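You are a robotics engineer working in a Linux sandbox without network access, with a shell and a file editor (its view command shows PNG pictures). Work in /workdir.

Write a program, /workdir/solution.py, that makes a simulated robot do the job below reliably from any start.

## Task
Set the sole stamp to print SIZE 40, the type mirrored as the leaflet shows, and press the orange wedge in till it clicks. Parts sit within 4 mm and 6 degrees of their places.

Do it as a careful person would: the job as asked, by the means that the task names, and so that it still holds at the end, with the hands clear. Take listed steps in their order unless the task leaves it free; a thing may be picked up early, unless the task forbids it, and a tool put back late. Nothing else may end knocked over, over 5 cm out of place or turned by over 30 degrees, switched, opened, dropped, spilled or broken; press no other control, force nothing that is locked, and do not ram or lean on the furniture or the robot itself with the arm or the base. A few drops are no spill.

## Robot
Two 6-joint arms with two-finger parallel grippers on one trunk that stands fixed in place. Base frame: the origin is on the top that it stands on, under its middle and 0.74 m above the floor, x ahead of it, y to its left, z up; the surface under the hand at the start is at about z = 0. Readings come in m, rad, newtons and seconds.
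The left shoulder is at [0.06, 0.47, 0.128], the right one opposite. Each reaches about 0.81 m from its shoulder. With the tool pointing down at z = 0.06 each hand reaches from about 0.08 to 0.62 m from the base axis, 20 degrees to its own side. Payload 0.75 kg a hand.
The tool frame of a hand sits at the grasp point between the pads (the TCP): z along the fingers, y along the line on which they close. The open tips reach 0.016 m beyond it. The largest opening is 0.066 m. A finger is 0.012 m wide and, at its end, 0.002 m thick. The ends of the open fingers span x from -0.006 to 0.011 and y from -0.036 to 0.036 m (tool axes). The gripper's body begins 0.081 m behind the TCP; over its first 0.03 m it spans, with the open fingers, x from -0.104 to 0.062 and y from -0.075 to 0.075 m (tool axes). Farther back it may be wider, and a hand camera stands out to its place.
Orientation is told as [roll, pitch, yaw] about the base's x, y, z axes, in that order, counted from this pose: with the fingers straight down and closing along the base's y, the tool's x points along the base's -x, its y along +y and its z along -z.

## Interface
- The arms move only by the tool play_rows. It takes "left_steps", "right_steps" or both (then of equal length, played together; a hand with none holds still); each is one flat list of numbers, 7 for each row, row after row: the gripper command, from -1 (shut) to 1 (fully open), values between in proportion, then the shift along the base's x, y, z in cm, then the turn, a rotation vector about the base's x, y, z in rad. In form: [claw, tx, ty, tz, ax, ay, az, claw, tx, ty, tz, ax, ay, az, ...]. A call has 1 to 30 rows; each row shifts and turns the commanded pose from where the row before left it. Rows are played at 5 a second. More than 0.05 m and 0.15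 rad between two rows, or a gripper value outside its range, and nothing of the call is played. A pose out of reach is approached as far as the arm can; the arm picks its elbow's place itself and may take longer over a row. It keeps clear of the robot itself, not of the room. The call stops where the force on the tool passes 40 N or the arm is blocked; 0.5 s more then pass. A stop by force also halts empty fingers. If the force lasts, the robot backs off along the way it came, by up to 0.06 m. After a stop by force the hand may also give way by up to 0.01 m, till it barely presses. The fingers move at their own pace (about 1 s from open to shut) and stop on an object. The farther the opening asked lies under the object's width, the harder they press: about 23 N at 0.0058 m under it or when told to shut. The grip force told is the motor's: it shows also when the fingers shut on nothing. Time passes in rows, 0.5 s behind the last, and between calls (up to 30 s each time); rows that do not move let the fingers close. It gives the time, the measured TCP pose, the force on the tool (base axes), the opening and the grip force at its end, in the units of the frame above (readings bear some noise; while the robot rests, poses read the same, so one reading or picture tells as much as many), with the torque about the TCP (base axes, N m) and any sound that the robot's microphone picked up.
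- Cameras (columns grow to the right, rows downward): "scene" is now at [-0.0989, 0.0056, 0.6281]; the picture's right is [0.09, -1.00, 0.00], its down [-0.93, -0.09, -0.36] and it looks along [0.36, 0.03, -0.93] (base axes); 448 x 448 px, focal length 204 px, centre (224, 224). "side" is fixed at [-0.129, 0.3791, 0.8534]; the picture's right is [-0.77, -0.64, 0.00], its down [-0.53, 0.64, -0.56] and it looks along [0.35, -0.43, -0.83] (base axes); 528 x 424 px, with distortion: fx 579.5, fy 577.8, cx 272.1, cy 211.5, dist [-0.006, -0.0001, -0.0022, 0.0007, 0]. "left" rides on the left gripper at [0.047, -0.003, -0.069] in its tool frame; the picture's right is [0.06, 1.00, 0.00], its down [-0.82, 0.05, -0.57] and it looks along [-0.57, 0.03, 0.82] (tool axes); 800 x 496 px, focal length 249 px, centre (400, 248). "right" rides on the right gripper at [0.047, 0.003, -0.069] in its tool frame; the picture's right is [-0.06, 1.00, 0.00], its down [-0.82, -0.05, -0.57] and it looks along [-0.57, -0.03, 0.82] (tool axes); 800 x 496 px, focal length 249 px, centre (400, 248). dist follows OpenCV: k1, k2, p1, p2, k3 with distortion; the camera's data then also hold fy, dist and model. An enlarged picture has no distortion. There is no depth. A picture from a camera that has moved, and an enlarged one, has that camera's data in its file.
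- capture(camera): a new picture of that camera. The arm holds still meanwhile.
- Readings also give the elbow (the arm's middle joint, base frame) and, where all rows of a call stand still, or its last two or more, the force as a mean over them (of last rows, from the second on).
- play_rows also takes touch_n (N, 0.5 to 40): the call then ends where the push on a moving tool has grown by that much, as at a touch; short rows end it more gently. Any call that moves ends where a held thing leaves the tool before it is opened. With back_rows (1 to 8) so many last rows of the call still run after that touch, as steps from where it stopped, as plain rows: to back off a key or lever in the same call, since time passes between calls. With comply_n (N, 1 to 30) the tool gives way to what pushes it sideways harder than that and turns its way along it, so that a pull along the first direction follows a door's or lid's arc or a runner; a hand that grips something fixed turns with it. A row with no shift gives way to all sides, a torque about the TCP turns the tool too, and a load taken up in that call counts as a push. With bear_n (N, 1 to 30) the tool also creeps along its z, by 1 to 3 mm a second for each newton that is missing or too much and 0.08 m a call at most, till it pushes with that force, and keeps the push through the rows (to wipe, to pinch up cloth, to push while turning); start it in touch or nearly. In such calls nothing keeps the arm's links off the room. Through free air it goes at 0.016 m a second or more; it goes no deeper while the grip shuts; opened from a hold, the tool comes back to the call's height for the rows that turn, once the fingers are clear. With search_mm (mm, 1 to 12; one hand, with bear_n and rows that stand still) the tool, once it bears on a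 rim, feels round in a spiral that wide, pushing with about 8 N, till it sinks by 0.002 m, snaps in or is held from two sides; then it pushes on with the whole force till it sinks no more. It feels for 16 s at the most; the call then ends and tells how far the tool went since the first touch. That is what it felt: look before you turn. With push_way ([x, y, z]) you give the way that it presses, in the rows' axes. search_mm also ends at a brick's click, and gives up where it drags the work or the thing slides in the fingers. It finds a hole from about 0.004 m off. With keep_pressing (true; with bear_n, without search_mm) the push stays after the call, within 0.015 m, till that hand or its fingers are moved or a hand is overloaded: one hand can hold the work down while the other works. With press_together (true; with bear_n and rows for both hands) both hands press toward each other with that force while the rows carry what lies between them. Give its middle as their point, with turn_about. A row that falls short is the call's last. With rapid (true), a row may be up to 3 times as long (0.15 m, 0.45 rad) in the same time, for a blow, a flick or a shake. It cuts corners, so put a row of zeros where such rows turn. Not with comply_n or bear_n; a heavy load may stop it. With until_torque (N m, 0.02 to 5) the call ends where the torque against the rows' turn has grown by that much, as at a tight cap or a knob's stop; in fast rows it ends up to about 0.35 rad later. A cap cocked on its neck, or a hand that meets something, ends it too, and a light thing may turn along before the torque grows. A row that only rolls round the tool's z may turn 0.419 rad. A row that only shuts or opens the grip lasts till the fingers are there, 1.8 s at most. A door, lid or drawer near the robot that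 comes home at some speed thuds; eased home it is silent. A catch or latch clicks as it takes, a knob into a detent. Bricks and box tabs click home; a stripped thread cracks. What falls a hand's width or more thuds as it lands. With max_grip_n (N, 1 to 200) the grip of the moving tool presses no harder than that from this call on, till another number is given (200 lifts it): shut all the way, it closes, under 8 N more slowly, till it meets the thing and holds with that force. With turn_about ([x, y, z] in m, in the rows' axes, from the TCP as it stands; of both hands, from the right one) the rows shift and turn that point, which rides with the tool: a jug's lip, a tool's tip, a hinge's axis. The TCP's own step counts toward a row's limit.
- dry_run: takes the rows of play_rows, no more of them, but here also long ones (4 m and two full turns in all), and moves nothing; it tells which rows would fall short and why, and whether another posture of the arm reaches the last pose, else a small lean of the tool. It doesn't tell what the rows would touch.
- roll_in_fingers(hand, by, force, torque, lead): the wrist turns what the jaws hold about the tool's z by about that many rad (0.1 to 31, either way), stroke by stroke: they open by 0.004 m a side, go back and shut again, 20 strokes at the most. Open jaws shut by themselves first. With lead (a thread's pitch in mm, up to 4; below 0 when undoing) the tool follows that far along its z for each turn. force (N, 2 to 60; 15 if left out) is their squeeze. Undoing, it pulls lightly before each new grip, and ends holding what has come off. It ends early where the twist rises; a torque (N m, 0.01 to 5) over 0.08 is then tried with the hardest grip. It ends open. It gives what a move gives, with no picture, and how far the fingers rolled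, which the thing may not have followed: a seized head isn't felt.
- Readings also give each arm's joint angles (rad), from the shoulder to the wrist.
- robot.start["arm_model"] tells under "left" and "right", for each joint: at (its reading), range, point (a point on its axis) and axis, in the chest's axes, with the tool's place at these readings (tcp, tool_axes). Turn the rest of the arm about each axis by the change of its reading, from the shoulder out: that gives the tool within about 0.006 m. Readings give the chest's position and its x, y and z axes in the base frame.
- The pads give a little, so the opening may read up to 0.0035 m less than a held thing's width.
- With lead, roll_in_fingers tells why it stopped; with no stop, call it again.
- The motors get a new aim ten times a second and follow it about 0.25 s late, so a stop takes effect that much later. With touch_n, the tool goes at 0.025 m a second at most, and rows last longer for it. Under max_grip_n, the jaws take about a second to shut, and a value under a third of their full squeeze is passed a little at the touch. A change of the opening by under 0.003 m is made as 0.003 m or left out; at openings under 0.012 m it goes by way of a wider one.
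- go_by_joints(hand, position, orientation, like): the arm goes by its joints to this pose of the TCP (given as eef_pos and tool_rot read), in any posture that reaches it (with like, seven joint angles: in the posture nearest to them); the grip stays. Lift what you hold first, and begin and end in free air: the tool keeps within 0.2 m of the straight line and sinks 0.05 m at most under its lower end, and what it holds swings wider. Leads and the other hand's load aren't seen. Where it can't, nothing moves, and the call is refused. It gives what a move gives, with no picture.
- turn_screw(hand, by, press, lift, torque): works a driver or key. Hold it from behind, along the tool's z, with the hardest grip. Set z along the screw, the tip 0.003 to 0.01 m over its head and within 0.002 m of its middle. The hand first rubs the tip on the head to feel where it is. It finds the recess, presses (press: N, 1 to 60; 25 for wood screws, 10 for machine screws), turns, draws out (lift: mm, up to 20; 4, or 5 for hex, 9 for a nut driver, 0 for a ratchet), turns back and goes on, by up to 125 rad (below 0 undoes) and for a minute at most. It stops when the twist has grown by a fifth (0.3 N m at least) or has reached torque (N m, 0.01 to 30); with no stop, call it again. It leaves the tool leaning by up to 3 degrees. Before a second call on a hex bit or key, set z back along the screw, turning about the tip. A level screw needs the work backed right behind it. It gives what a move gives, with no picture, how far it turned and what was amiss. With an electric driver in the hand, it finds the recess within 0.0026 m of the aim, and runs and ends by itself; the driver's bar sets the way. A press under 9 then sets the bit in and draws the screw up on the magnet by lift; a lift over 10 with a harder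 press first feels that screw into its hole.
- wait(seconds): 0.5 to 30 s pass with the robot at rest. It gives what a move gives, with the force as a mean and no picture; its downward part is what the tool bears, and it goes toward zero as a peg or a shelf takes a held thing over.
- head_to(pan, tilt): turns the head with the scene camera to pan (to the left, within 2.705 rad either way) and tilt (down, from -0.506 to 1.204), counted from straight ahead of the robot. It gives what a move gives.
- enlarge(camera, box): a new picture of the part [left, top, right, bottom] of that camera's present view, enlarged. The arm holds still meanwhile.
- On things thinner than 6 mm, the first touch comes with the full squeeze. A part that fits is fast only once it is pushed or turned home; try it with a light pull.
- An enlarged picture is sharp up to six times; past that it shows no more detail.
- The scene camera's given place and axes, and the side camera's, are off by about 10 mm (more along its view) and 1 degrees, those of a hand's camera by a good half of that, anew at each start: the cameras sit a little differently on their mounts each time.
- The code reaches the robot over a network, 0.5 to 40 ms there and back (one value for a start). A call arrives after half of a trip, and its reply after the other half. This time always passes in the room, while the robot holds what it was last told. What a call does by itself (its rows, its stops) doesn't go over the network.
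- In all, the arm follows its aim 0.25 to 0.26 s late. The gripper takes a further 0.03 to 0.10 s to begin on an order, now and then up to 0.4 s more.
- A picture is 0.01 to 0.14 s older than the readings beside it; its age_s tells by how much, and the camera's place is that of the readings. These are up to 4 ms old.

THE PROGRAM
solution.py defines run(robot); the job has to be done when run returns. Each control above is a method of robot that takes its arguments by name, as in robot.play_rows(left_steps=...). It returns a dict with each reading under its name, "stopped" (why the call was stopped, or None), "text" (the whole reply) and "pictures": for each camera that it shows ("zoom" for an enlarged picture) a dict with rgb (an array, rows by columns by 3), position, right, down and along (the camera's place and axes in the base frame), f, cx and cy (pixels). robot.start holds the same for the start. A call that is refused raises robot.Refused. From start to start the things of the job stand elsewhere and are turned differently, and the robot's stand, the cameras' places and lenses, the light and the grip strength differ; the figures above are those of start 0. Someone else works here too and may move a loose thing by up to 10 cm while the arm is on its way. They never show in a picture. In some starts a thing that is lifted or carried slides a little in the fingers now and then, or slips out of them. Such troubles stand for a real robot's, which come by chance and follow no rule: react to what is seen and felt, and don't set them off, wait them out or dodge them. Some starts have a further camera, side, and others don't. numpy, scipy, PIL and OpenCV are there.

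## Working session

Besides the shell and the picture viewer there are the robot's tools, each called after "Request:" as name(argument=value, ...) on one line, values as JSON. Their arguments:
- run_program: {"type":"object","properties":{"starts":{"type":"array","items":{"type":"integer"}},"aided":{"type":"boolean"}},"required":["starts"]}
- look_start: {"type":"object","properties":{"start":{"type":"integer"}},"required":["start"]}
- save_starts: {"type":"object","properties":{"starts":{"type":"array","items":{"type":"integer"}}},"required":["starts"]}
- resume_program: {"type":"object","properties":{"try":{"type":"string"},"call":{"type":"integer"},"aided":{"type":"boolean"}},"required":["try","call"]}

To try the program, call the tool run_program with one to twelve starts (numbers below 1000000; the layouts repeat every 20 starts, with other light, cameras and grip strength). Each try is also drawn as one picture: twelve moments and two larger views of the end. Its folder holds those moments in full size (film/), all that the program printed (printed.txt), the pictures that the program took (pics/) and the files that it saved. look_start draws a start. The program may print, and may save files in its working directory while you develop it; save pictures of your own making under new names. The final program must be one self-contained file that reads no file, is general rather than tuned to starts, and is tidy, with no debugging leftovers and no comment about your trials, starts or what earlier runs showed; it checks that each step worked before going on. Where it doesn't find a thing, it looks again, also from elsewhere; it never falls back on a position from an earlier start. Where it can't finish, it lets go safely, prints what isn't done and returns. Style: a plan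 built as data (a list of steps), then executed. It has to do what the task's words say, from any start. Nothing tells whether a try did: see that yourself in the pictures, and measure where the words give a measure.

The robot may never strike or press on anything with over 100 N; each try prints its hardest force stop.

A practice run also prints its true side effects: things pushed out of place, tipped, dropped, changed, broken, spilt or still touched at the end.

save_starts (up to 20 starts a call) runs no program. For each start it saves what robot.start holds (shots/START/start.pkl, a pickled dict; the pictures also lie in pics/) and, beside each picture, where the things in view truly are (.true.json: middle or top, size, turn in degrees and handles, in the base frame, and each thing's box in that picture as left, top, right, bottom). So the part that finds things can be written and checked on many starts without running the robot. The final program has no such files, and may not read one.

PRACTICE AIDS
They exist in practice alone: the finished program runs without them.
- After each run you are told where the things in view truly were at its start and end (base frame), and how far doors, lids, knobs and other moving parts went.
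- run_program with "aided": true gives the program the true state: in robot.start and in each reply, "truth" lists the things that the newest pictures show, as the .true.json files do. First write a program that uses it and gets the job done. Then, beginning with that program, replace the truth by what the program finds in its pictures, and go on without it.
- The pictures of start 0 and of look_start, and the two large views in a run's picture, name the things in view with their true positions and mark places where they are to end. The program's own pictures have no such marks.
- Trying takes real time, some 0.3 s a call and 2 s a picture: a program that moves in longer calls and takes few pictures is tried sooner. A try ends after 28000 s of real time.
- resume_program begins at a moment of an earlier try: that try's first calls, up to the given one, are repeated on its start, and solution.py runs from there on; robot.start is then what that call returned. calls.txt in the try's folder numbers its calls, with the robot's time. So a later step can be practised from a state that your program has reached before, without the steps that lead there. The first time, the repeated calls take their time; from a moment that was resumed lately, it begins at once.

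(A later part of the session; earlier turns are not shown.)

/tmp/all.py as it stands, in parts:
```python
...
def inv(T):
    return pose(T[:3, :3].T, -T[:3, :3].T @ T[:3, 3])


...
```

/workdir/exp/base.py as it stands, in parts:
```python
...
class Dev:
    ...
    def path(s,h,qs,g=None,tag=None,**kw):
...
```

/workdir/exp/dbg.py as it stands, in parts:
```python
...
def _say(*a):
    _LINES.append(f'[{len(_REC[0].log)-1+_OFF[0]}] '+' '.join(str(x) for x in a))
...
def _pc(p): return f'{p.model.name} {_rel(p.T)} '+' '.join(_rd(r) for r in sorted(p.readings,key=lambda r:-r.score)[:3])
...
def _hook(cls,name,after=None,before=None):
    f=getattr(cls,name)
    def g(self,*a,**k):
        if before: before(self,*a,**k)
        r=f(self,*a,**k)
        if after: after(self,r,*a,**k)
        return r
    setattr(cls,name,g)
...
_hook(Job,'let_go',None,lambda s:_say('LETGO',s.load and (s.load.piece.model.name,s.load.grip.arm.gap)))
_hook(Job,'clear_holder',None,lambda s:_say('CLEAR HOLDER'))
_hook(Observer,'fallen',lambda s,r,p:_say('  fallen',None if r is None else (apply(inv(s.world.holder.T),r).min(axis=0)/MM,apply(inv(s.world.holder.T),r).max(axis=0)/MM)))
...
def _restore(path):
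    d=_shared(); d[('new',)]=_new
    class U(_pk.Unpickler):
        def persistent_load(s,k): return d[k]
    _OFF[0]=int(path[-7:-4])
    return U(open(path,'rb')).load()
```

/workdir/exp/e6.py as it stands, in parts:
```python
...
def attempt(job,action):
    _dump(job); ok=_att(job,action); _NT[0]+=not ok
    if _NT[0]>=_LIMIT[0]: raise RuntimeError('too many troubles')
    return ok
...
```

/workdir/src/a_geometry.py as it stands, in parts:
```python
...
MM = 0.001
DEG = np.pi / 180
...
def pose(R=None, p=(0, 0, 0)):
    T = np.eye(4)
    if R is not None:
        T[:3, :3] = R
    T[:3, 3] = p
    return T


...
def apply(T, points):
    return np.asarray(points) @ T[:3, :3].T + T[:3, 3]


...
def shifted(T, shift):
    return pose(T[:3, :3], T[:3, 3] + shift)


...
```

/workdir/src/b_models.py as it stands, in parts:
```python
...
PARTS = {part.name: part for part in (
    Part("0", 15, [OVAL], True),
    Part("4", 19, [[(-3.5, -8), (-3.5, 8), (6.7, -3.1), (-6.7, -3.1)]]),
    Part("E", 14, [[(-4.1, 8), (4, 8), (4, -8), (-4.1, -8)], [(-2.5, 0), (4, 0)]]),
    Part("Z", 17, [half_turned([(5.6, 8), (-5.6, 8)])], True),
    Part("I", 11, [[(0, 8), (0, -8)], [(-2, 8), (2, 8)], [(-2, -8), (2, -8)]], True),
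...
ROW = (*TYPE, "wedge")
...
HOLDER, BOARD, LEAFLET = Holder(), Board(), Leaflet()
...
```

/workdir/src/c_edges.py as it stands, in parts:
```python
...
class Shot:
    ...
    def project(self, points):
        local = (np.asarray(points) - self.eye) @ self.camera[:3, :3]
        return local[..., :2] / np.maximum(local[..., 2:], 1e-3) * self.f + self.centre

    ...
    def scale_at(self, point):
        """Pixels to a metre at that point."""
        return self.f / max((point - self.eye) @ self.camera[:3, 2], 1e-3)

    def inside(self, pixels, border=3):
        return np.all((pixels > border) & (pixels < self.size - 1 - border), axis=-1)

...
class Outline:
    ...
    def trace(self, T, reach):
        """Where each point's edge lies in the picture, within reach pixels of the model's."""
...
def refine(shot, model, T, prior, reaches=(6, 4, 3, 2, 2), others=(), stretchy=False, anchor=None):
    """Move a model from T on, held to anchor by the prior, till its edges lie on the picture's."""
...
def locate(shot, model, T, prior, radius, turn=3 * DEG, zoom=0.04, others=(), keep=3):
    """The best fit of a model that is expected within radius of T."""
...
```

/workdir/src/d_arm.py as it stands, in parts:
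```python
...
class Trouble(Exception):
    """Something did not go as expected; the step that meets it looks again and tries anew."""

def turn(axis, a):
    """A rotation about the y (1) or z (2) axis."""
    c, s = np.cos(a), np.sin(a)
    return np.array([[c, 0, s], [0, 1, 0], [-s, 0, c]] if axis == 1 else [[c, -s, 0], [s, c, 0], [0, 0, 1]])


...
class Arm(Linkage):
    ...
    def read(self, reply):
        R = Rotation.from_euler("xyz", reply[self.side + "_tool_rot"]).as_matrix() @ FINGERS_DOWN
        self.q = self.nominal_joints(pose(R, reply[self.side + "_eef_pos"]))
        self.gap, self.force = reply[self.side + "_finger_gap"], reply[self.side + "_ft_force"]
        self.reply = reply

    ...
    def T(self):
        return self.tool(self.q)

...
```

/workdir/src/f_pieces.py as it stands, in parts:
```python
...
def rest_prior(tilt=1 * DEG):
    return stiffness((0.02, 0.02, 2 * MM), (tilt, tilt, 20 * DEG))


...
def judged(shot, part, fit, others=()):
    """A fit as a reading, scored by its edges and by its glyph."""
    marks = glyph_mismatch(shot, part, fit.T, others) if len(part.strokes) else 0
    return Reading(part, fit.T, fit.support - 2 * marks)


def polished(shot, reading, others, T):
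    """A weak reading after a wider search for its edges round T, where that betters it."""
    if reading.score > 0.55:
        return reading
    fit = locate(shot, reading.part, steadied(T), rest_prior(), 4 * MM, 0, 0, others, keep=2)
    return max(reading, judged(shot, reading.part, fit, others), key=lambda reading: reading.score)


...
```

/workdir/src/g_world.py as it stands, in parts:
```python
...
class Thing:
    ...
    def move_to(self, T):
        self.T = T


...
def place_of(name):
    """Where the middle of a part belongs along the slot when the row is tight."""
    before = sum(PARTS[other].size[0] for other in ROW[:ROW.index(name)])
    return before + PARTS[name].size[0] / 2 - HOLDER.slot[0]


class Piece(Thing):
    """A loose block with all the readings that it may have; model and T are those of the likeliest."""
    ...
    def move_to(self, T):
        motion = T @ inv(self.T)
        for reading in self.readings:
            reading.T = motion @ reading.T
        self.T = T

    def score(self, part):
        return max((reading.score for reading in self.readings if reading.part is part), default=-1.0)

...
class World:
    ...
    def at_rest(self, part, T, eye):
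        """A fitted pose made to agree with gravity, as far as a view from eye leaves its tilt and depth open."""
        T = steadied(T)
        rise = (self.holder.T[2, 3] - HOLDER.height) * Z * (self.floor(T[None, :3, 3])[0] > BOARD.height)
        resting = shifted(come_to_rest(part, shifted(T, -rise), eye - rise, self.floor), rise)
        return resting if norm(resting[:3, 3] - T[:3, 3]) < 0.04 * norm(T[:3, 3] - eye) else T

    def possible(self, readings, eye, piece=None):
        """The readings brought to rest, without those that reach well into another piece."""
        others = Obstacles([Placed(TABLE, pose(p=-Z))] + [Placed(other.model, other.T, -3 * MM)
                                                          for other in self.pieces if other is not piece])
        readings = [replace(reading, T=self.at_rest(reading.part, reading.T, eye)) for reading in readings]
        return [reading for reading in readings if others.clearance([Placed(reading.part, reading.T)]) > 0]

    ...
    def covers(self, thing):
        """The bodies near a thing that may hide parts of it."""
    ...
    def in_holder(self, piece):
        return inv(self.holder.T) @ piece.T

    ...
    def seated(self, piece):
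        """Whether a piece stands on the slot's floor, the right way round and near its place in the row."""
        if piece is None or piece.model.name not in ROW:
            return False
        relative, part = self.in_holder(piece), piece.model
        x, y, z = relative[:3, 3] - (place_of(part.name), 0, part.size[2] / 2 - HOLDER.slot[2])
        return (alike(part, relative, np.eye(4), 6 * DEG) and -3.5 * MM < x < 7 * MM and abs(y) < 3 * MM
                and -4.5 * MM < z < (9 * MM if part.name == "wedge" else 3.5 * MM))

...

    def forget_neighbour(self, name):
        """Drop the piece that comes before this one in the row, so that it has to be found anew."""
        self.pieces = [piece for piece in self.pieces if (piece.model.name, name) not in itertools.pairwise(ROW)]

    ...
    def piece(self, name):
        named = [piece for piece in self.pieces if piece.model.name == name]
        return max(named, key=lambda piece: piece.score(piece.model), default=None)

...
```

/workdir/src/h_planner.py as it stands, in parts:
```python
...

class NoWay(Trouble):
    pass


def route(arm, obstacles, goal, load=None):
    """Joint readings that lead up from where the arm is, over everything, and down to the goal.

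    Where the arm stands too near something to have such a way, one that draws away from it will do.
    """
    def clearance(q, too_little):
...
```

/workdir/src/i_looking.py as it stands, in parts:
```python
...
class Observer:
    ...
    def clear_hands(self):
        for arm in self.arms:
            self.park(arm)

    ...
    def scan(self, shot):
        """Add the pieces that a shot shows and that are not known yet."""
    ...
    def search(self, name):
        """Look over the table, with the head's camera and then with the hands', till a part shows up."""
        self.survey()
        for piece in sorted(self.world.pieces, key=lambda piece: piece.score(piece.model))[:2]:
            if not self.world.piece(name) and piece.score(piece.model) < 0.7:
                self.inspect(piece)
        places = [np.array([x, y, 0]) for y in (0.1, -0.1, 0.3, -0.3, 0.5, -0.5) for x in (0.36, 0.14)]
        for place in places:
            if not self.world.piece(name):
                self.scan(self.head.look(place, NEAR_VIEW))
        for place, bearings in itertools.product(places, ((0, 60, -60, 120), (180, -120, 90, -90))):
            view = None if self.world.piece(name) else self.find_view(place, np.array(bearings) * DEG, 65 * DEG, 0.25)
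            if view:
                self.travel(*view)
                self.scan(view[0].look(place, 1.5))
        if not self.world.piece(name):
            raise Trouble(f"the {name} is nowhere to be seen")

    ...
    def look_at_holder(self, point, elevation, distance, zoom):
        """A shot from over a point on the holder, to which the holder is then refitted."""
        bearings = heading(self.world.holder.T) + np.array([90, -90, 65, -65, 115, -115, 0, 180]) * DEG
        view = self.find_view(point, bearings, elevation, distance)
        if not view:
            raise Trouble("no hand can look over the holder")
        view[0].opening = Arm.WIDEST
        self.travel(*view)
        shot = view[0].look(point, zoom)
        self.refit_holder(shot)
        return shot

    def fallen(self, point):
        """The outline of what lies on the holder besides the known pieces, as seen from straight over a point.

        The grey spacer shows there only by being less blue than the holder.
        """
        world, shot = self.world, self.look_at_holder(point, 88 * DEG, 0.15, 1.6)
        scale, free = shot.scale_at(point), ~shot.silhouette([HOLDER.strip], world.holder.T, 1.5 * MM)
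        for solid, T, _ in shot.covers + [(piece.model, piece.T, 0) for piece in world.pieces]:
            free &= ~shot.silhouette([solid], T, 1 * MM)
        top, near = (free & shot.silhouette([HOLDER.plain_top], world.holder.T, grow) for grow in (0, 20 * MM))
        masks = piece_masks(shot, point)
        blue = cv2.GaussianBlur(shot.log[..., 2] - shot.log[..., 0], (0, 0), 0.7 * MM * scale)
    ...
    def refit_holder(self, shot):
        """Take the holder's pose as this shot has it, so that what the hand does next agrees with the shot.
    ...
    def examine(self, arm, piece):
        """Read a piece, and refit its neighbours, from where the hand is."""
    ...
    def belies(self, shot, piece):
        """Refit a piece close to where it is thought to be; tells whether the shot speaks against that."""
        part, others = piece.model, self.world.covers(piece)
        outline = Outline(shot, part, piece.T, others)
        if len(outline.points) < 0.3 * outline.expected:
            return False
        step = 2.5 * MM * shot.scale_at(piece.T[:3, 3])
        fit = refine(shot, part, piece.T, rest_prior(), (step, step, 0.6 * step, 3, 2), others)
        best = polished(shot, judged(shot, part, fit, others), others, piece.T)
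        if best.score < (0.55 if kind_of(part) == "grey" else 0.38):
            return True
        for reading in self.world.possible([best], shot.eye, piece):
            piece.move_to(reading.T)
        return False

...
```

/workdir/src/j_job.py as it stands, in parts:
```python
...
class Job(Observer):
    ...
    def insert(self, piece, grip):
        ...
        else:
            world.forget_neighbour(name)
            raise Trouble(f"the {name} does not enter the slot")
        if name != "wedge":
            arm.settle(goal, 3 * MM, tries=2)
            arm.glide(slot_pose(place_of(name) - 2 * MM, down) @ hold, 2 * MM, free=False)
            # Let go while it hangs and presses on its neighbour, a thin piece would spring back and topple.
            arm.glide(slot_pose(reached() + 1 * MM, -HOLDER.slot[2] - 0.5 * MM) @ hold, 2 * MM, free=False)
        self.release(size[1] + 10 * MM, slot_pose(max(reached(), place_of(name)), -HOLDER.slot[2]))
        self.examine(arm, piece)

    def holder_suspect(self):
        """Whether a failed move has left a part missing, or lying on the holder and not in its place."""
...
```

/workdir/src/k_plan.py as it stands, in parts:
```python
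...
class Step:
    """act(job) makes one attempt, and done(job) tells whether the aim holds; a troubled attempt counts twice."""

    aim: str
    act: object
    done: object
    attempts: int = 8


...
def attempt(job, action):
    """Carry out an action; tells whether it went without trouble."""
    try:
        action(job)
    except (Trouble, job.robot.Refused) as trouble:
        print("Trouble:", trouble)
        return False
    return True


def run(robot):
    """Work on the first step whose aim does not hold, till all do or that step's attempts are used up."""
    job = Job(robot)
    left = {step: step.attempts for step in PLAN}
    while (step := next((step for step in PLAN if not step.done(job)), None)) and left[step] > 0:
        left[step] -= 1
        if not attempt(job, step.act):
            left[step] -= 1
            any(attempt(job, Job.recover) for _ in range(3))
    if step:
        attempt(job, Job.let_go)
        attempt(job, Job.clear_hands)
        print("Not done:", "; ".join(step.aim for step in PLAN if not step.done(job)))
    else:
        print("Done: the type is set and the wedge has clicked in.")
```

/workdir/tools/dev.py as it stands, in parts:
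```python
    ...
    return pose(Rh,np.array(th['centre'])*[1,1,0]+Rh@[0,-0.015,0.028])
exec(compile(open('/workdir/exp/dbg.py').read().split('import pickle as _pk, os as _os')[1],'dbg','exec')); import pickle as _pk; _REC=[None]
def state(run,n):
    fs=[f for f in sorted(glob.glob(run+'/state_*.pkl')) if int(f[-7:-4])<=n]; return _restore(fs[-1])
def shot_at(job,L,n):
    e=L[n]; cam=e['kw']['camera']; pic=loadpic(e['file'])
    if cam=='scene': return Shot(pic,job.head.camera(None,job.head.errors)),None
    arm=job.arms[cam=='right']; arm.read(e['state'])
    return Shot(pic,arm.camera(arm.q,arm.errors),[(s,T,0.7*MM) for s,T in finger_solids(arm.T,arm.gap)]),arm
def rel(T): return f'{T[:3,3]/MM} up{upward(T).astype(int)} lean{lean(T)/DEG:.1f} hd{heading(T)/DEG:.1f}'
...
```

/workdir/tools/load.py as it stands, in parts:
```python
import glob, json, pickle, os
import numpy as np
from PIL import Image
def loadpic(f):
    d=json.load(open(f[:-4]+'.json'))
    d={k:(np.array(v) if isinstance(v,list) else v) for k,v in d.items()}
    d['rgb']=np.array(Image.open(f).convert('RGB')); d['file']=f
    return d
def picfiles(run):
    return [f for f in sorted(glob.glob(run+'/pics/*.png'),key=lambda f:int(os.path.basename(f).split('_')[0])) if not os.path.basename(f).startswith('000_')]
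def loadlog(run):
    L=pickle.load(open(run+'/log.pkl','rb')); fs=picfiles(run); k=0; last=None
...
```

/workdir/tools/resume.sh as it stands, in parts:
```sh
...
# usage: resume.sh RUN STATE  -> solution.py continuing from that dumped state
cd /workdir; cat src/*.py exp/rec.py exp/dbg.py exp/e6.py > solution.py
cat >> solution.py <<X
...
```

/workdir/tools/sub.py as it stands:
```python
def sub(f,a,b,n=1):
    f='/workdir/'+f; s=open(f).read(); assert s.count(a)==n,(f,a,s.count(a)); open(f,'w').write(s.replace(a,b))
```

View /tmp/a.png

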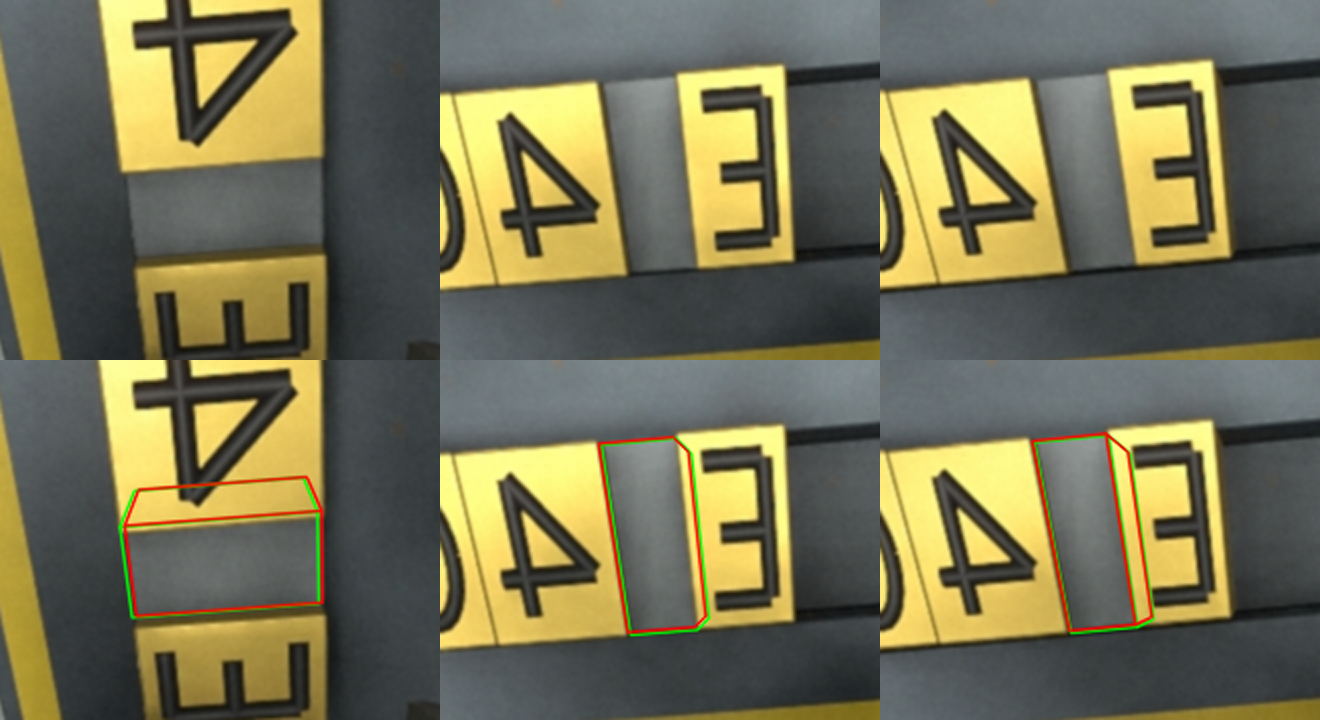

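```bash
cd /workdir && cat > /tmp/t.py <<'E'
exec(open('/workdir/tools/dev.py').read())
run='runs/037_start117'; L=loadlog(run)
job=state(run,104); w=job.world
j2=state(run,124)
shot,arm=shot_at(job,L,124)
e=w.piece('E'); e.move_to(w.holder.T@j2.world.in_holder(j2.world.piece('E')))
job.refit_holder(shot)
sp=w.piece('spacer'); part=sp.model; others=w.covers(sp)
print(rel(shifted(w.in_holder(sp),-X*place_of('spacer'))))
step=2.5*MM*shot.scale_at(sp.T[:3,3])
fit=refine(shot,part,sp.T,rest_prior(),(step,step,.6*step,3,2),others)
print(fit.support,fit.seen,rel(shifted(inv(w.holder.T)@fit.T,-X*place_of('spacer'))))
best=polished(shot,judged(shot,part,fit,others),others,sp.T)
print(best.score,rel(shifted(inv(w.holder.T)@best.T,-X*place_of('spacer'))))
print(rel(shifted(inv(w.holder.T)@w.at_rest(part,best.T,shot.eye),-X*place_of('spacer'))), 'eye',apply(inv(w.holder.T),shot.eye)/MM)
E
python3 /tmp/t.py; grep -n "\[15[0-9]\]\|\[16[0-9]\]" runs/037_start115/trace.txt | grep -v "settled\|holder moved"| cut -c1-200
```

```text
[ 3.16  0.44 -0.44] up[0 0 1] lean0.5 hd-179.7
0.438571938063128 0.43147208121827413 [ 3.2   0.48 -0.67] up[0 0 1] lean0.5 hd-179.4
0.6160850895459086 [-0.12  1.    3.24] up[0 0 1] lean0.3 hd179.9
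[ 0.74  0.96 -0.51] up[0 0 1] lean0.2 hd179.9 eye [-48.23   2.3  118.07]
136:[151]   load [-0.  -0.  -0.   1.7 -2.9  2.8] gap 21.2  score 0.69
139:[152]   contact glide miss [ 0.2  0.4  3.1  5.1 -3.1 -4.4] F [-0.3  3.   2.9]
141:[155]   contact glide miss [-0.3  2.7 -1.2 12.  -3.6 -5.2] F [ 7.9 21.7 -4.2]
142:[156]   contact glide miss [-0.3 -0.6  2.7  3.4  1.  -2. ] F [ -6.7 -13.9  -0.9]
143:[157]   gap 32.3 asked 32 force 0.0
145:[159]   kept Z moved [-0.7  0.1 -0.  -3.3  7.8 -1. ]  inholder [1.  0.7 1. ] up[0 0 1] lean0.5 hd-0.1
146:[159]   kept E moved [-0.3 -1.4  0.  -0.5  0.2  3.5]  inholder [ 0.5 -0.1  1. ] up[0 0 1] lean0.5 hd0.2
147:[159]   kept 4 moved [ 0.   0.   0.  -0.5  0.2  0.7]  inholder [ 0.1 -0.3  1.2] up[0 0 1] lean0.5 hd-0.0
148:[159]   kept 0 moved [0. 0. 0. 0. 0. 0.]  inholder [0.2 0.2 1.2] up[0 0 1] lean0.5 hd-0.1
149:[159]   BELIED spacer moved [0. 0. 0. 0. 0. 0.]  inholder [ 0.2  0.3 -0.4] up[0 0 1] lean0.5 hd0.1
150:[159] PLAN I right down [ 224. -120.   21.] up[0 0 1] lean0.0 hd114.8 pitch 0 tip [0. 0. 3.] open 25 cost 0.0
151:[161] examined I [ 196.2 -216.    21. ] up[0 0 1] lean0.0 hd114.4 I:z+1=0.78 7:z+1=0.02 7:z-1=0.01 moved [-0.2 -0.7 -0.   0.   0.  -7.7]  
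153:[163]   contact glide miss [-0.8  0.  -0.8 -3.1  2.2  0.5] F [1.3 0.2 2.4]
155:[164]   gap 10.1 asked 0 force 24.7
156:[167]   load [-1.  -0.   0.3 -7.2 15.9  1.5] gap 10.1  score 0.73
158:[169]   contact glide miss [ 0.2  0.9  0.7 -2.3  1.   3.1] F [2.  0.6 5.9]
```

```bash
cd /workdir && python3 - <<'E'
import sys; sys.path.insert(0,'tools')
from sub import sub
sub('src/g_world.py','''    def forget_neighbour(self, name):''','''    def seat(self, part):
        """A part's pose in the tight row."""
        return self.holder.T @ pose(p=(place_of(part.name), 0, part.size[2] / 2 - HOLDER.slot[2]))

    def off_seat(self, piece):
        return inv(self.seat(piece.model)) @ piece.T

    def close_up(self, piece):
        """Move the pieces that come before this one along the slot, as far as it must have pushed them."""
        for other in filter(self.seated, map(self.piece, ROW[:ROW.index(piece.model.name)])):
            push = max(self.off_seat(other)[0, 3] - self.off_seat(piece)[0, 3], 0)
            other.move_to(shifted(other.T, -push * self.holder.T[:3, 0]))

    def forget_neighbour(self, name):''')
sub('src/g_world.py','''        relative, part = self.in_holder(piece), piece.model
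        x, y, z = relative[:3, 3] - (place_of(part.name), 0, part.size[2] / 2 - HOLDER.slot[2])
''','''        relative, part = self.off_seat(piece), piece.model
        x, y, z = relative[:3, 3]
''')
sub('src/j_job.py','''-HOLDER.slot[2]))
        self.examine(arm, piece)
''','''-HOLDER.slot[2]))
        world.close_up(piece)
        self.examine(arm, piece)
''')
sub('src/i_looking.py','''        part, others = piece.model, self.world.covers(piece)
        outline''','''        world, part, others = self.world, piece.model, self.world.covers(piece)
        outline''')
sub('src/i_looking.py','''        for reading in self.world.possible([best], shot.eye, piece):
            piece.move_to(reading.T)
''','''        for reading in world.possible([best], shot.eye, piece):
            if world.seated(piece) and not world.seated(Thing(part, reading.T)):
                return True
            piece.move_to(reading.T)
''')
sub('src/i_looking.py','''        self.refit_holder(shot)
        return shot

''','''        self.refit_holder(shot)
        if not self.world.piece("spacer"):
            self.try_seat(shot, PARTS["spacer"])
        return shot

    def try_seat(self, shot, part):
        """Add a part that its colour does not give away, if its edges show in its place in the row."""
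        world, seat = self.world, self.world.seat(part)
        others = world.covers(Thing(part, seat))
        fit = locate(shot, part, seat, rest_prior(), 4 * MM, 0, 0, others)
        pieces = [Piece([reading]) for reading in world.possible([judged(shot, part, fit, others)], shot.eye)]
        world.pieces += [piece for piece in pieces if piece.score(part) > 0.85 and world.seated(piece)]

''')
sub('src/i_looking.py','''        places = [np.array([x, y, 0]) for y in (0.1, -0.1, 0.3, -0.3, 0.5, -0.5) for x in (0.36, 0.14)]
''','''        if not self.world.piece(name):
            self.scan(self.look_at_holder(self.world.holder.T[:3, 3], 72 * DEG, 0.17, 1.6))
            self.clear_hands()
        places = [np.array([x, y, 0]) for y in (0.1, -0.1, 0.3, -0.3, 0.5, -0.5) for x in (0.36, 0.14)]
''')
sub('src/i_looking.py','''raise Trouble(f"the {name} is nowhere to be seen")''','''raise Missing(f"the {name} is nowhere to be seen")''')
sub('src/h_planner.py','''class NoWay(Trouble):
    pass


''','')
sub('src/d_arm.py','''def turn(axis, a):''','''class NoWay(Trouble):
    """An arm has no free way to a pose."""


class Missing(Trouble):
    """A search of the whole table has not turned a part up."""


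def turn(axis, a):''')
sub('src/k_plan.py','''    """act(job) makes one attempt, and done(job) tells whether the aim holds; a troubled attempt counts twice."""''','''    """act(job) makes one attempt, and done(job) tells whether the aim holds; troubles use up further attempts."""''')
sub('src/k_plan.py','''    """Carry out an action; tells whether it went without trouble."""''','''    """Carry out an action; gives the trouble that it met, if any."""''')
sub('src/k_plan.py','''        return False
    return True
''','''        return trouble
    return None
''')
sub('src/k_plan.py','''        if not attempt(job, step.act):
            left[step] -= 1
            any(attempt(job, Job.recover) for _ in range(3))
''','''        if trouble := attempt(job, step.act):
            left[step] -= 8 if isinstance(trouble, Missing) else 1
            for _ in range(3):
                if not attempt(job, Job.recover):
                    break
''')
sub('exp/e6.py','ok=_att(job,action); _NT[0]+=not ok','ok=_att(job,action); _NT[0]+=ok is not None')
sub('exp/dbg.py',"_hook(Job,'clear_holder'","_hook(Observer,'try_seat',lambda s,r,sh,p:_say('  try_seat',s.world.piece('spacer') and _pc(s.world.piece('spacer'))))\n_hook(Job,'clear_holder'")
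E
cat > tools/seattest.py <<'E'
exec(open('/workdir/tools/dev.py').read())
# every hand shot that shows the holder: does try_seat find the spacer exactly when it is seated?
import re
res=[]
for run in sys.argv[1:]:
    L=loadlog(run); off=int(re.search(r'\[(\d+)\]',open(run+'/trace.txt').readline())[1]) if 'start107' in run and '033' not in run else 0
    fs=sorted(glob.glob(run+'/state_*.pkl'),key=lambda f:int(f.split('state_')[1][:-4]))
    for f in fs:
        n=int(f.split('state_')[1][:-4])
        if n>=len(L) or L[n]['name']!='enlarge' or L[n]['kw']['camera']=='scene': continue
        job=_restore(f); w=job.world
        if not w.holder or not w.seated(w.piece('4')): continue
        shot,arm=shot_at(job,L,n); part=PARTS['spacer']; seat=w.seat(part)
        if not shot.inside(shot.project(seat[:3,3]),30): continue
        sp=w.piece('spacer'); was=w.seated(sp); w.pieces=[p for p in w.pieces if p is not sp]
        others=w.covers(Thing(part,seat)); fit=locate(shot,part,seat,rest_prior(),4*MM,0,0,others)
        job.try_seat(shot,part)
        res.append((was,fit.support,fit.seen,w.piece('spacer') is not None))
        if was!=res[-1][3]: print(run,n,res[-1],rel(inv(seat)@fit.T))
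r=np.array(res,float)
for k in (0,1): q=r[r[:,0]==k]; print('seated',k,len(q),'found',q[:,3].sum(),'support pct',np.percentile(q[:,1],[0,10,50,90,100]))
E
python3 tools/seattest.py runs/037_* runs/033_*
```

```text
runs/037_start112 238 (np.True_, 0.597442283501556, 0.5958904109589042, False) [-0.94 -0.04  0.85] up[0 0 1] lean0.0 hd0.0
runs/037_start112 295 (np.True_, 0.8348589965323232, 0.6729559748427673, False) [ 0.55 -0.    0.68] up[0 0 1] lean0.0 hd0.2
runs/037_start112 345 (np.True_, 0.0, 0.0, False) [0. 0. 0.] up[0 0 1] lean0.0 hd-0.0
runs/037_start114 137 (np.True_, 0.45094421215006136, 0.7340425531914894, False) [ 4.08  0.56 -0.87] up[0 0 1] lean0.4 hd0.7
runs/037_start116 247 (np.True_, 0.0, 0.0, False) [0. 0. 0.] up[0 0 1] lean0.0 hd0.0
runs/037_start117 124 (np.False_, 0.9815635225350777, 0.4321608040201005, True) [ 0.04  0.5  -0.4 ] up[0 0 1] lean0.1 hd-0.2
runs/037_start118 249 (np.True_, 0.8102712711713588, 0.6582278481012658, False) [ 1.05  0.17 -0.76] up[0 0 1] lean0.0 hd0.3
runs/037_start119 262 (np.True_, 0.0, 0.0, False) [0. 0. 0.] up[0 0 1] lean0.0 hd-0.0
runs/037_start120 177 (np.True_, 0.7681963225758229, 0.38974358974358975, False) [ 0.14 -0.33 -0.1 ] up[0 0 1] lean0.1 hd-0.2
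runs/037_start120 237 (np.True_, 0.6385259209070275, 0.6, False) [ 2.09 -0.97 -1.03] up[0 0 1] lean0.1 hd0.0
runs/037_start121 294 (np.True_, 0.0, 0.0, False) [ 0. -0.  0.] up[0 0 1] lean0.0 hd0.0
runs/037_start122 159 (np.True_, 0.8137100234124013, 0.5033112582781457, False) [ 0.06 -0.35  0.57] up[0 0 1] lean0.0 hd-0.3
runs/037_start122 175 (np.True_, 0.8207393515549648, 0.6526946107784432, False) [ 1.22 -0.33  0.32] up[0 0 1] lean0.1 hd-0.0
runs/037_start123 248 (np.True_, 0.5582189096986996, 0.42696629213483145, False) [ 1.48 -0.07 -1.58] up[0 0 1] lean0.0 hd0.1
runs/033_start100 115 (np.True_, 0.8034481686409106, 0.41566265060240964, False) [ 1.37  0.1  -1.34] up[0 0 1] lean0.1 hd-0.4
runs/033_start100 206 (np.True_, 0.462793624600387, 0.512, False) [ 4.36 -0.77 -1.82] up[0 0 1] lean0.2 hd-0.0
runs/033_start101 240 (np.True_, 0.7379682376099399, 0.4965986394557823, False) [ 1.47  0.13 -0.2 ] up[0 0 1] lean0.4 hd0.2
runs/033_start101 287 (np.True_, 0.0, 0.0, False) [0. 0. 0.] up[0 0 1] lean0.0 hd0.0
runs/033_start101 301 (np.True_, 0.7428567987635807, 0.5032679738562091, False) [ 1.87  0.1  -0.24] up[0 0 1] lean0.1 hd-0.2
runs/033_start102 164 (np.True_, 0.6938042541732069, 0.6358024691358025, False) [-0.06  0.2   0.94] up[0 0 1] lean0.1 hd-0.1
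runs/033_start103 193 (np.True_, 0.4943571248938849, 0.45962732919254656, False) [-2.64  0.3  -1.5 ] up[0 0 1] lean0.1 hd0.1
runs/033_start104 95 (np.True_, 0.8244462712910389, 0.786096256684492, False) [ 0.64 -0.42  0.17] up[0 0 1] lean0.2 hd0.5
runs/033_start104 306 (np.True_, 0.0, 0.0, False) [-0.  0.  0.] up[0 0 1] lean0.0 hd-0.0
runs/033_start104 319 (np.True_, 0.6001742371296536, 0.5071428571428571, False) [ 2.17 -0.66 -0.41] up[0 0 1] lean0.3 hd-0.5
runs/033_start105 218 (np.True_, 0.8354462233742532, 0.31875, False) [ 0.04 -0.18 -1.13] up[0 0 1] lean0.2 hd0.2
runs/033_start107 101 (np.True_, 0.8194159506459074, 0.44808743169398907, False) [-1.17 -0.8  -2.58] up[0 0 1] lean0.7 hd-0.7
runs/033_start108 208 (np.True_, 0.6740092903163544, 0.4090909090909091, False) [-0.82 -0.39 -0.11] up[0 0 1] lean0.1 hd-0.9
runs/033_start109 148 (np.True_, 0.8277141637915504, 0.7225433526011561, False) [ 1.34 -0.1  -0.88] up[0 0 1] lean0.3 hd-1.0
runs/033_start109 264 (np.True_, 0.6310780136373629, 0.6225165562913907, False) [-1.32  0.08 -1.92] up[0 0 1] lean0.0 hd0.4
runs/033_start110 257 (np.True_, 0.0, 0.0, False) [0. 0. 0.] up[0 0 1] lean0.0 hd-0.0
runs/033_start111 228 (np.True_, 0.7768172065103766, 0.2823529411764706, False) [ 0.2  -0.16 -0.16] up[0 0 1] lean0.0 hd0.5
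runs/033_start111 266 (np.True_, 0.645902984859025, 0.562962962962963, False) [ 3.62 -0.11  0.31] up[0 0 1] lean0.9 hd-1.1
seated 0 25 found 1.0 support pct [0.44 0.46 0.6  0.67 0.98]
seated 1 146 found 115.0 support pct [0.   0.64 0.97 0.99 1.  ]
```

```bash
cd /workdir && python3 - <<'E'
import sys; sys.path.insert(0,'tools')
from sub import sub
sub('src/i_looking.py','''        fit = locate(shot, part, seat, rest_prior(), 4 * MM, 0, 0, others)
        pieces = [Piece([reading]) for reading in world.possible([judged(shot, part, fit, others)], shot.eye)]
        world.pieces += [piece for piece in pieces if piece.score(part) > 0.85 and world.seated(piece)]
''','''        fits = [refine(shot, part, seat, rest_prior(), others=others),
                locate(shot, part, seat, rest_prior(), 4 * MM, 0, 0, others)]
        readings = world.possible([judged(shot, part, fit, others) for fit in fits if fit.support > 0.85], shot.eye)
        if readings and world.seated(piece := Piece(readings)):
            world.pieces.append(piece)
''')
E
python3 tools/seattest.py runs/037_* runs/033_* | tail -32 | cut -c1-150; cat > /tmp/t.py <<'E'
exec(open('/workdir/tools/dev.py').read())
# negatives: spacer lying flat in the slot (run 036), shots of `fallen`
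import re
run='runs/036_start107'; L=loadlog(run); tr=open(run+'/trace.txt').read(); off=117
for n in [int(m) for m in re.findall(r'\[(\d+)\]   fallen',tr)][:14]:
    fs=[f for f in glob.glob(run+'/state_*.pkl') if int(f.split('state_')[1][:-4])<=n]
    job=_restore(max(fs,key=lambda f:int(f.split('state_')[1][:-4]))); w=job.world
    try: shot,arm=shot_at(job,L,n-off); job.refit_holder(shot)
    except Exception as e: print(n,'skip',repr(e)[:60]); continue
    w.pieces=[p for p in w.pieces if p.model.name!='spacer']; part=PARTS['spacer']; seat=w.seat(part); others=w.covers(Thing(part,seat))
    job.try_seat(shot,part); print(n,w.piece('spacer'),[round(f.support,2) for f in (refine(shot, part, seat, rest_prior(), others=others),locate(shot, part, seat, rest_prior(), 4 * MM, 0, 0, others))])
E
python3 /tmp/t.py
```

```text
runs/037_start112 238 (np.True_, 0.597442283501556, 0.5958904109589042, False) [-0.94 -0.04  0.85] up[0 0 1] lean0.0 hd0.0
runs/037_start112 345 (np.True_, 0.0, 0.0, False) [0. 0. 0.] up[0 0 1] lean0.0 hd-0.0
runs/037_start114 137 (np.True_, 0.45094421215006136, 0.7340425531914894, False) [ 4.08  0.56 -0.87] up[0 0 1] lean0.4 hd0.7
runs/037_start117 124 (np.False_, 0.9815635225350777, 0.4321608040201005, True) [ 0.04  0.5  -0.4 ] up[0 0 1] lean0.1 hd-0.2
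runs/037_start118 249 (np.True_, 0.8102712711713588, 0.6582278481012658, False) [ 1.05  0.17 -0.76] up[0 0 1] lean0.0 hd0.3
runs/037_start120 237 (np.True_, 0.6385259209070275, 0.6, False) [ 2.09 -0.97 -1.03] up[0 0 1] lean0.1 hd0.0
runs/037_start122 159 (np.True_, 0.8137100234124013, 0.5033112582781457, False) [ 0.06 -0.35  0.57] up[0 0 1] lean0.0 hd-0.3
runs/037_start122 175 (np.True_, 0.8207393515549648, 0.6526946107784432, False) [ 1.22 -0.33  0.32] up[0 0 1] lean0.1 hd-0.0
runs/033_start100 115 (np.True_, 0.8034481686409106, 0.41566265060240964, False) [ 1.37  0.1  -1.34] up[0 0 1] lean0.1 hd-0.4
runs/033_start100 206 (np.True_, 0.462793624600387, 0.512, False) [ 4.36 -0.77 -1.82] up[0 0 1] lean0.2 hd-0.0
runs/033_start101 287 (np.True_, 0.0, 0.0, False) [0. 0. 0.] up[0 0 1] lean0.0 hd0.0
runs/033_start102 164 (np.True_, 0.6938042541732069, 0.6358024691358025, False) [-0.06  0.2   0.94] up[0 0 1] lean0.1 hd-0.1
runs/033_start104 95 (np.True_, 0.8244462712910389, 0.786096256684492, False) [ 0.64 -0.42  0.17] up[0 0 1] lean0.2 hd0.5
runs/033_start104 306 (np.True_, 0.0, 0.0, False) [-0.  0.  0.] up[0 0 1] lean0.0 hd-0.0
runs/033_start104 319 (np.True_, 0.6001742371296536, 0.5071428571428571, False) [ 2.17 -0.66 -0.41] up[0 0 1] lean0.3 hd-0.5
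runs/033_start107 101 (np.True_, 0.8194159506459074, 0.44808743169398907, False) [-1.17 -0.8  -2.58] up[0 0 1] lean0.7 hd-0.7
runs/033_start108 208 (np.True_, 0.6740092903163544, 0.4090909090909091, False) [-0.82 -0.39 -0.11] up[0 0 1] lean0.1 hd-0.9
runs/033_start109 264 (np.True_, 0.6310780136373629, 0.6225165562913907, False) [-1.32  0.08 -1.92] up[0 0 1] lean0.0 hd0.4
runs/033_start111 266 (np.True_, 0.645902984859025, 0.562962962962963, False) [ 3.62 -0.11  0.31] up[0 0 1] lean0.9 hd-1.1
seated 0 25 found 1.0 support pct [0.44 0.46 0.6  0.67 0.98]
seated 1 146 found 128.0 support pct [0.   0.64 0.97 0.99 1.  ]
162 Piece(model=<__main__.Part object at 0x7f9edd7e86e0>, T=array([[-1.  , -0.04, -0.  ,  0.35],
       [ 0.04, -1.  ,  0.  ,  0.11],
       [-0.  ,  0.  ,  1.  ,  0.03],
       [ 0.  ,  0.  ,  0.  ,  1.  ]])) [0.85, 0.92]
164 Piece(model=<__main__.Part object at 0x7f9edd7e86e0>, T=array([[-1.  , -0.04,  0.  ,  0.36],
       [ 0.04, -1.  , -0.  ,  0.11],
       [ 0.  , -0.  ,  1.  ,  0.03],
       [ 0.  ,  0.  ,  0.  ,  1.  ]])) [0.88, 0.92]
185 None [0.64, 0.65]
187 None [0.63, 0.64]
313 Piece(model=<__main__.Part object at 0x7f9edd7e86e0>, T=array([[-1.  , -0.04,  0.  ,  0.36],
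       [ 0.04, -1.  ,  0.  ,  0.11],
       [ 0.  , -0.  ,  1.  ,  0.03],
       [ 0.  ,  0.  ,  0.  ,  1.  ]])) [0.89, 0.93]
315 Piece(model=<__main__.Part object at 0x7f9edd7e86e0>, T=array([[-1.  , -0.04,  0.  ,  0.36],
       [ 0.04, -1.  , -0.  ,  0.11],
       [ 0.  , -0.  ,  1.  ,  0.03],
       [ 0.  ,  0.  ,  0.  ,  1.  ]])) [0.89, 0.92]
337 None [0.63, 0.63]
339 None [0.65, 0.66]
467 Piece(model=<__main__.Part object at 0x7f9edd7e86e0>, T=array([[-1.  , -0.03, -0.  ,  0.36],
       [ 0.03, -1.  , -0.  ,  0.11],
       [-0.  , -0.  ,  1.  ,  0.03],
       [ 0.  ,  0.  ,  0.  ,  1.  ]])) [0.88, 0.96]
469 Piece(model=<__main__.Part object at 0x7f9edd7e86e0>, T=array([[-1.  , -0.04,  0.  ,  0.36],
       [ 0.04, -1.  , -0.  ,  0.11],
       [ 0.  , -0.  ,  1.  ,  0.03],
       [ 0.  ,  0.  ,  0.  ,  1.  ]])) [0.89, 0.75]
491 None [0.61, 0.65]
493 None [0.63, 0.67]
621 Piece(model=<__main__.Part object at 0x7f9edd7e86e0>, T=array([[-1.  , -0.03,  0.  ,  0.36],
       [ 0.03, -1.  ,  0.  ,  0.11],
       [ 0.  ,  0.  ,  1.  ,  0.03],
       [ 0.  ,  0.  ,  0.  ,  1.  ]])) [0.87, 0.86]
623 Piece(model=<__main__.Part object at 0x7f9edd7e86e0>, T=array([[-1.  , -0.04, -0.  ,  0.36],
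       [ 0.04, -1.  ,  0.  ,  0.11],
       [-0.  ,  0.  ,  1.  ,  0.03],
       [ 0.  ,  0.  ,  0.  ,  1.  ]])) [0.88, 0.71]
```

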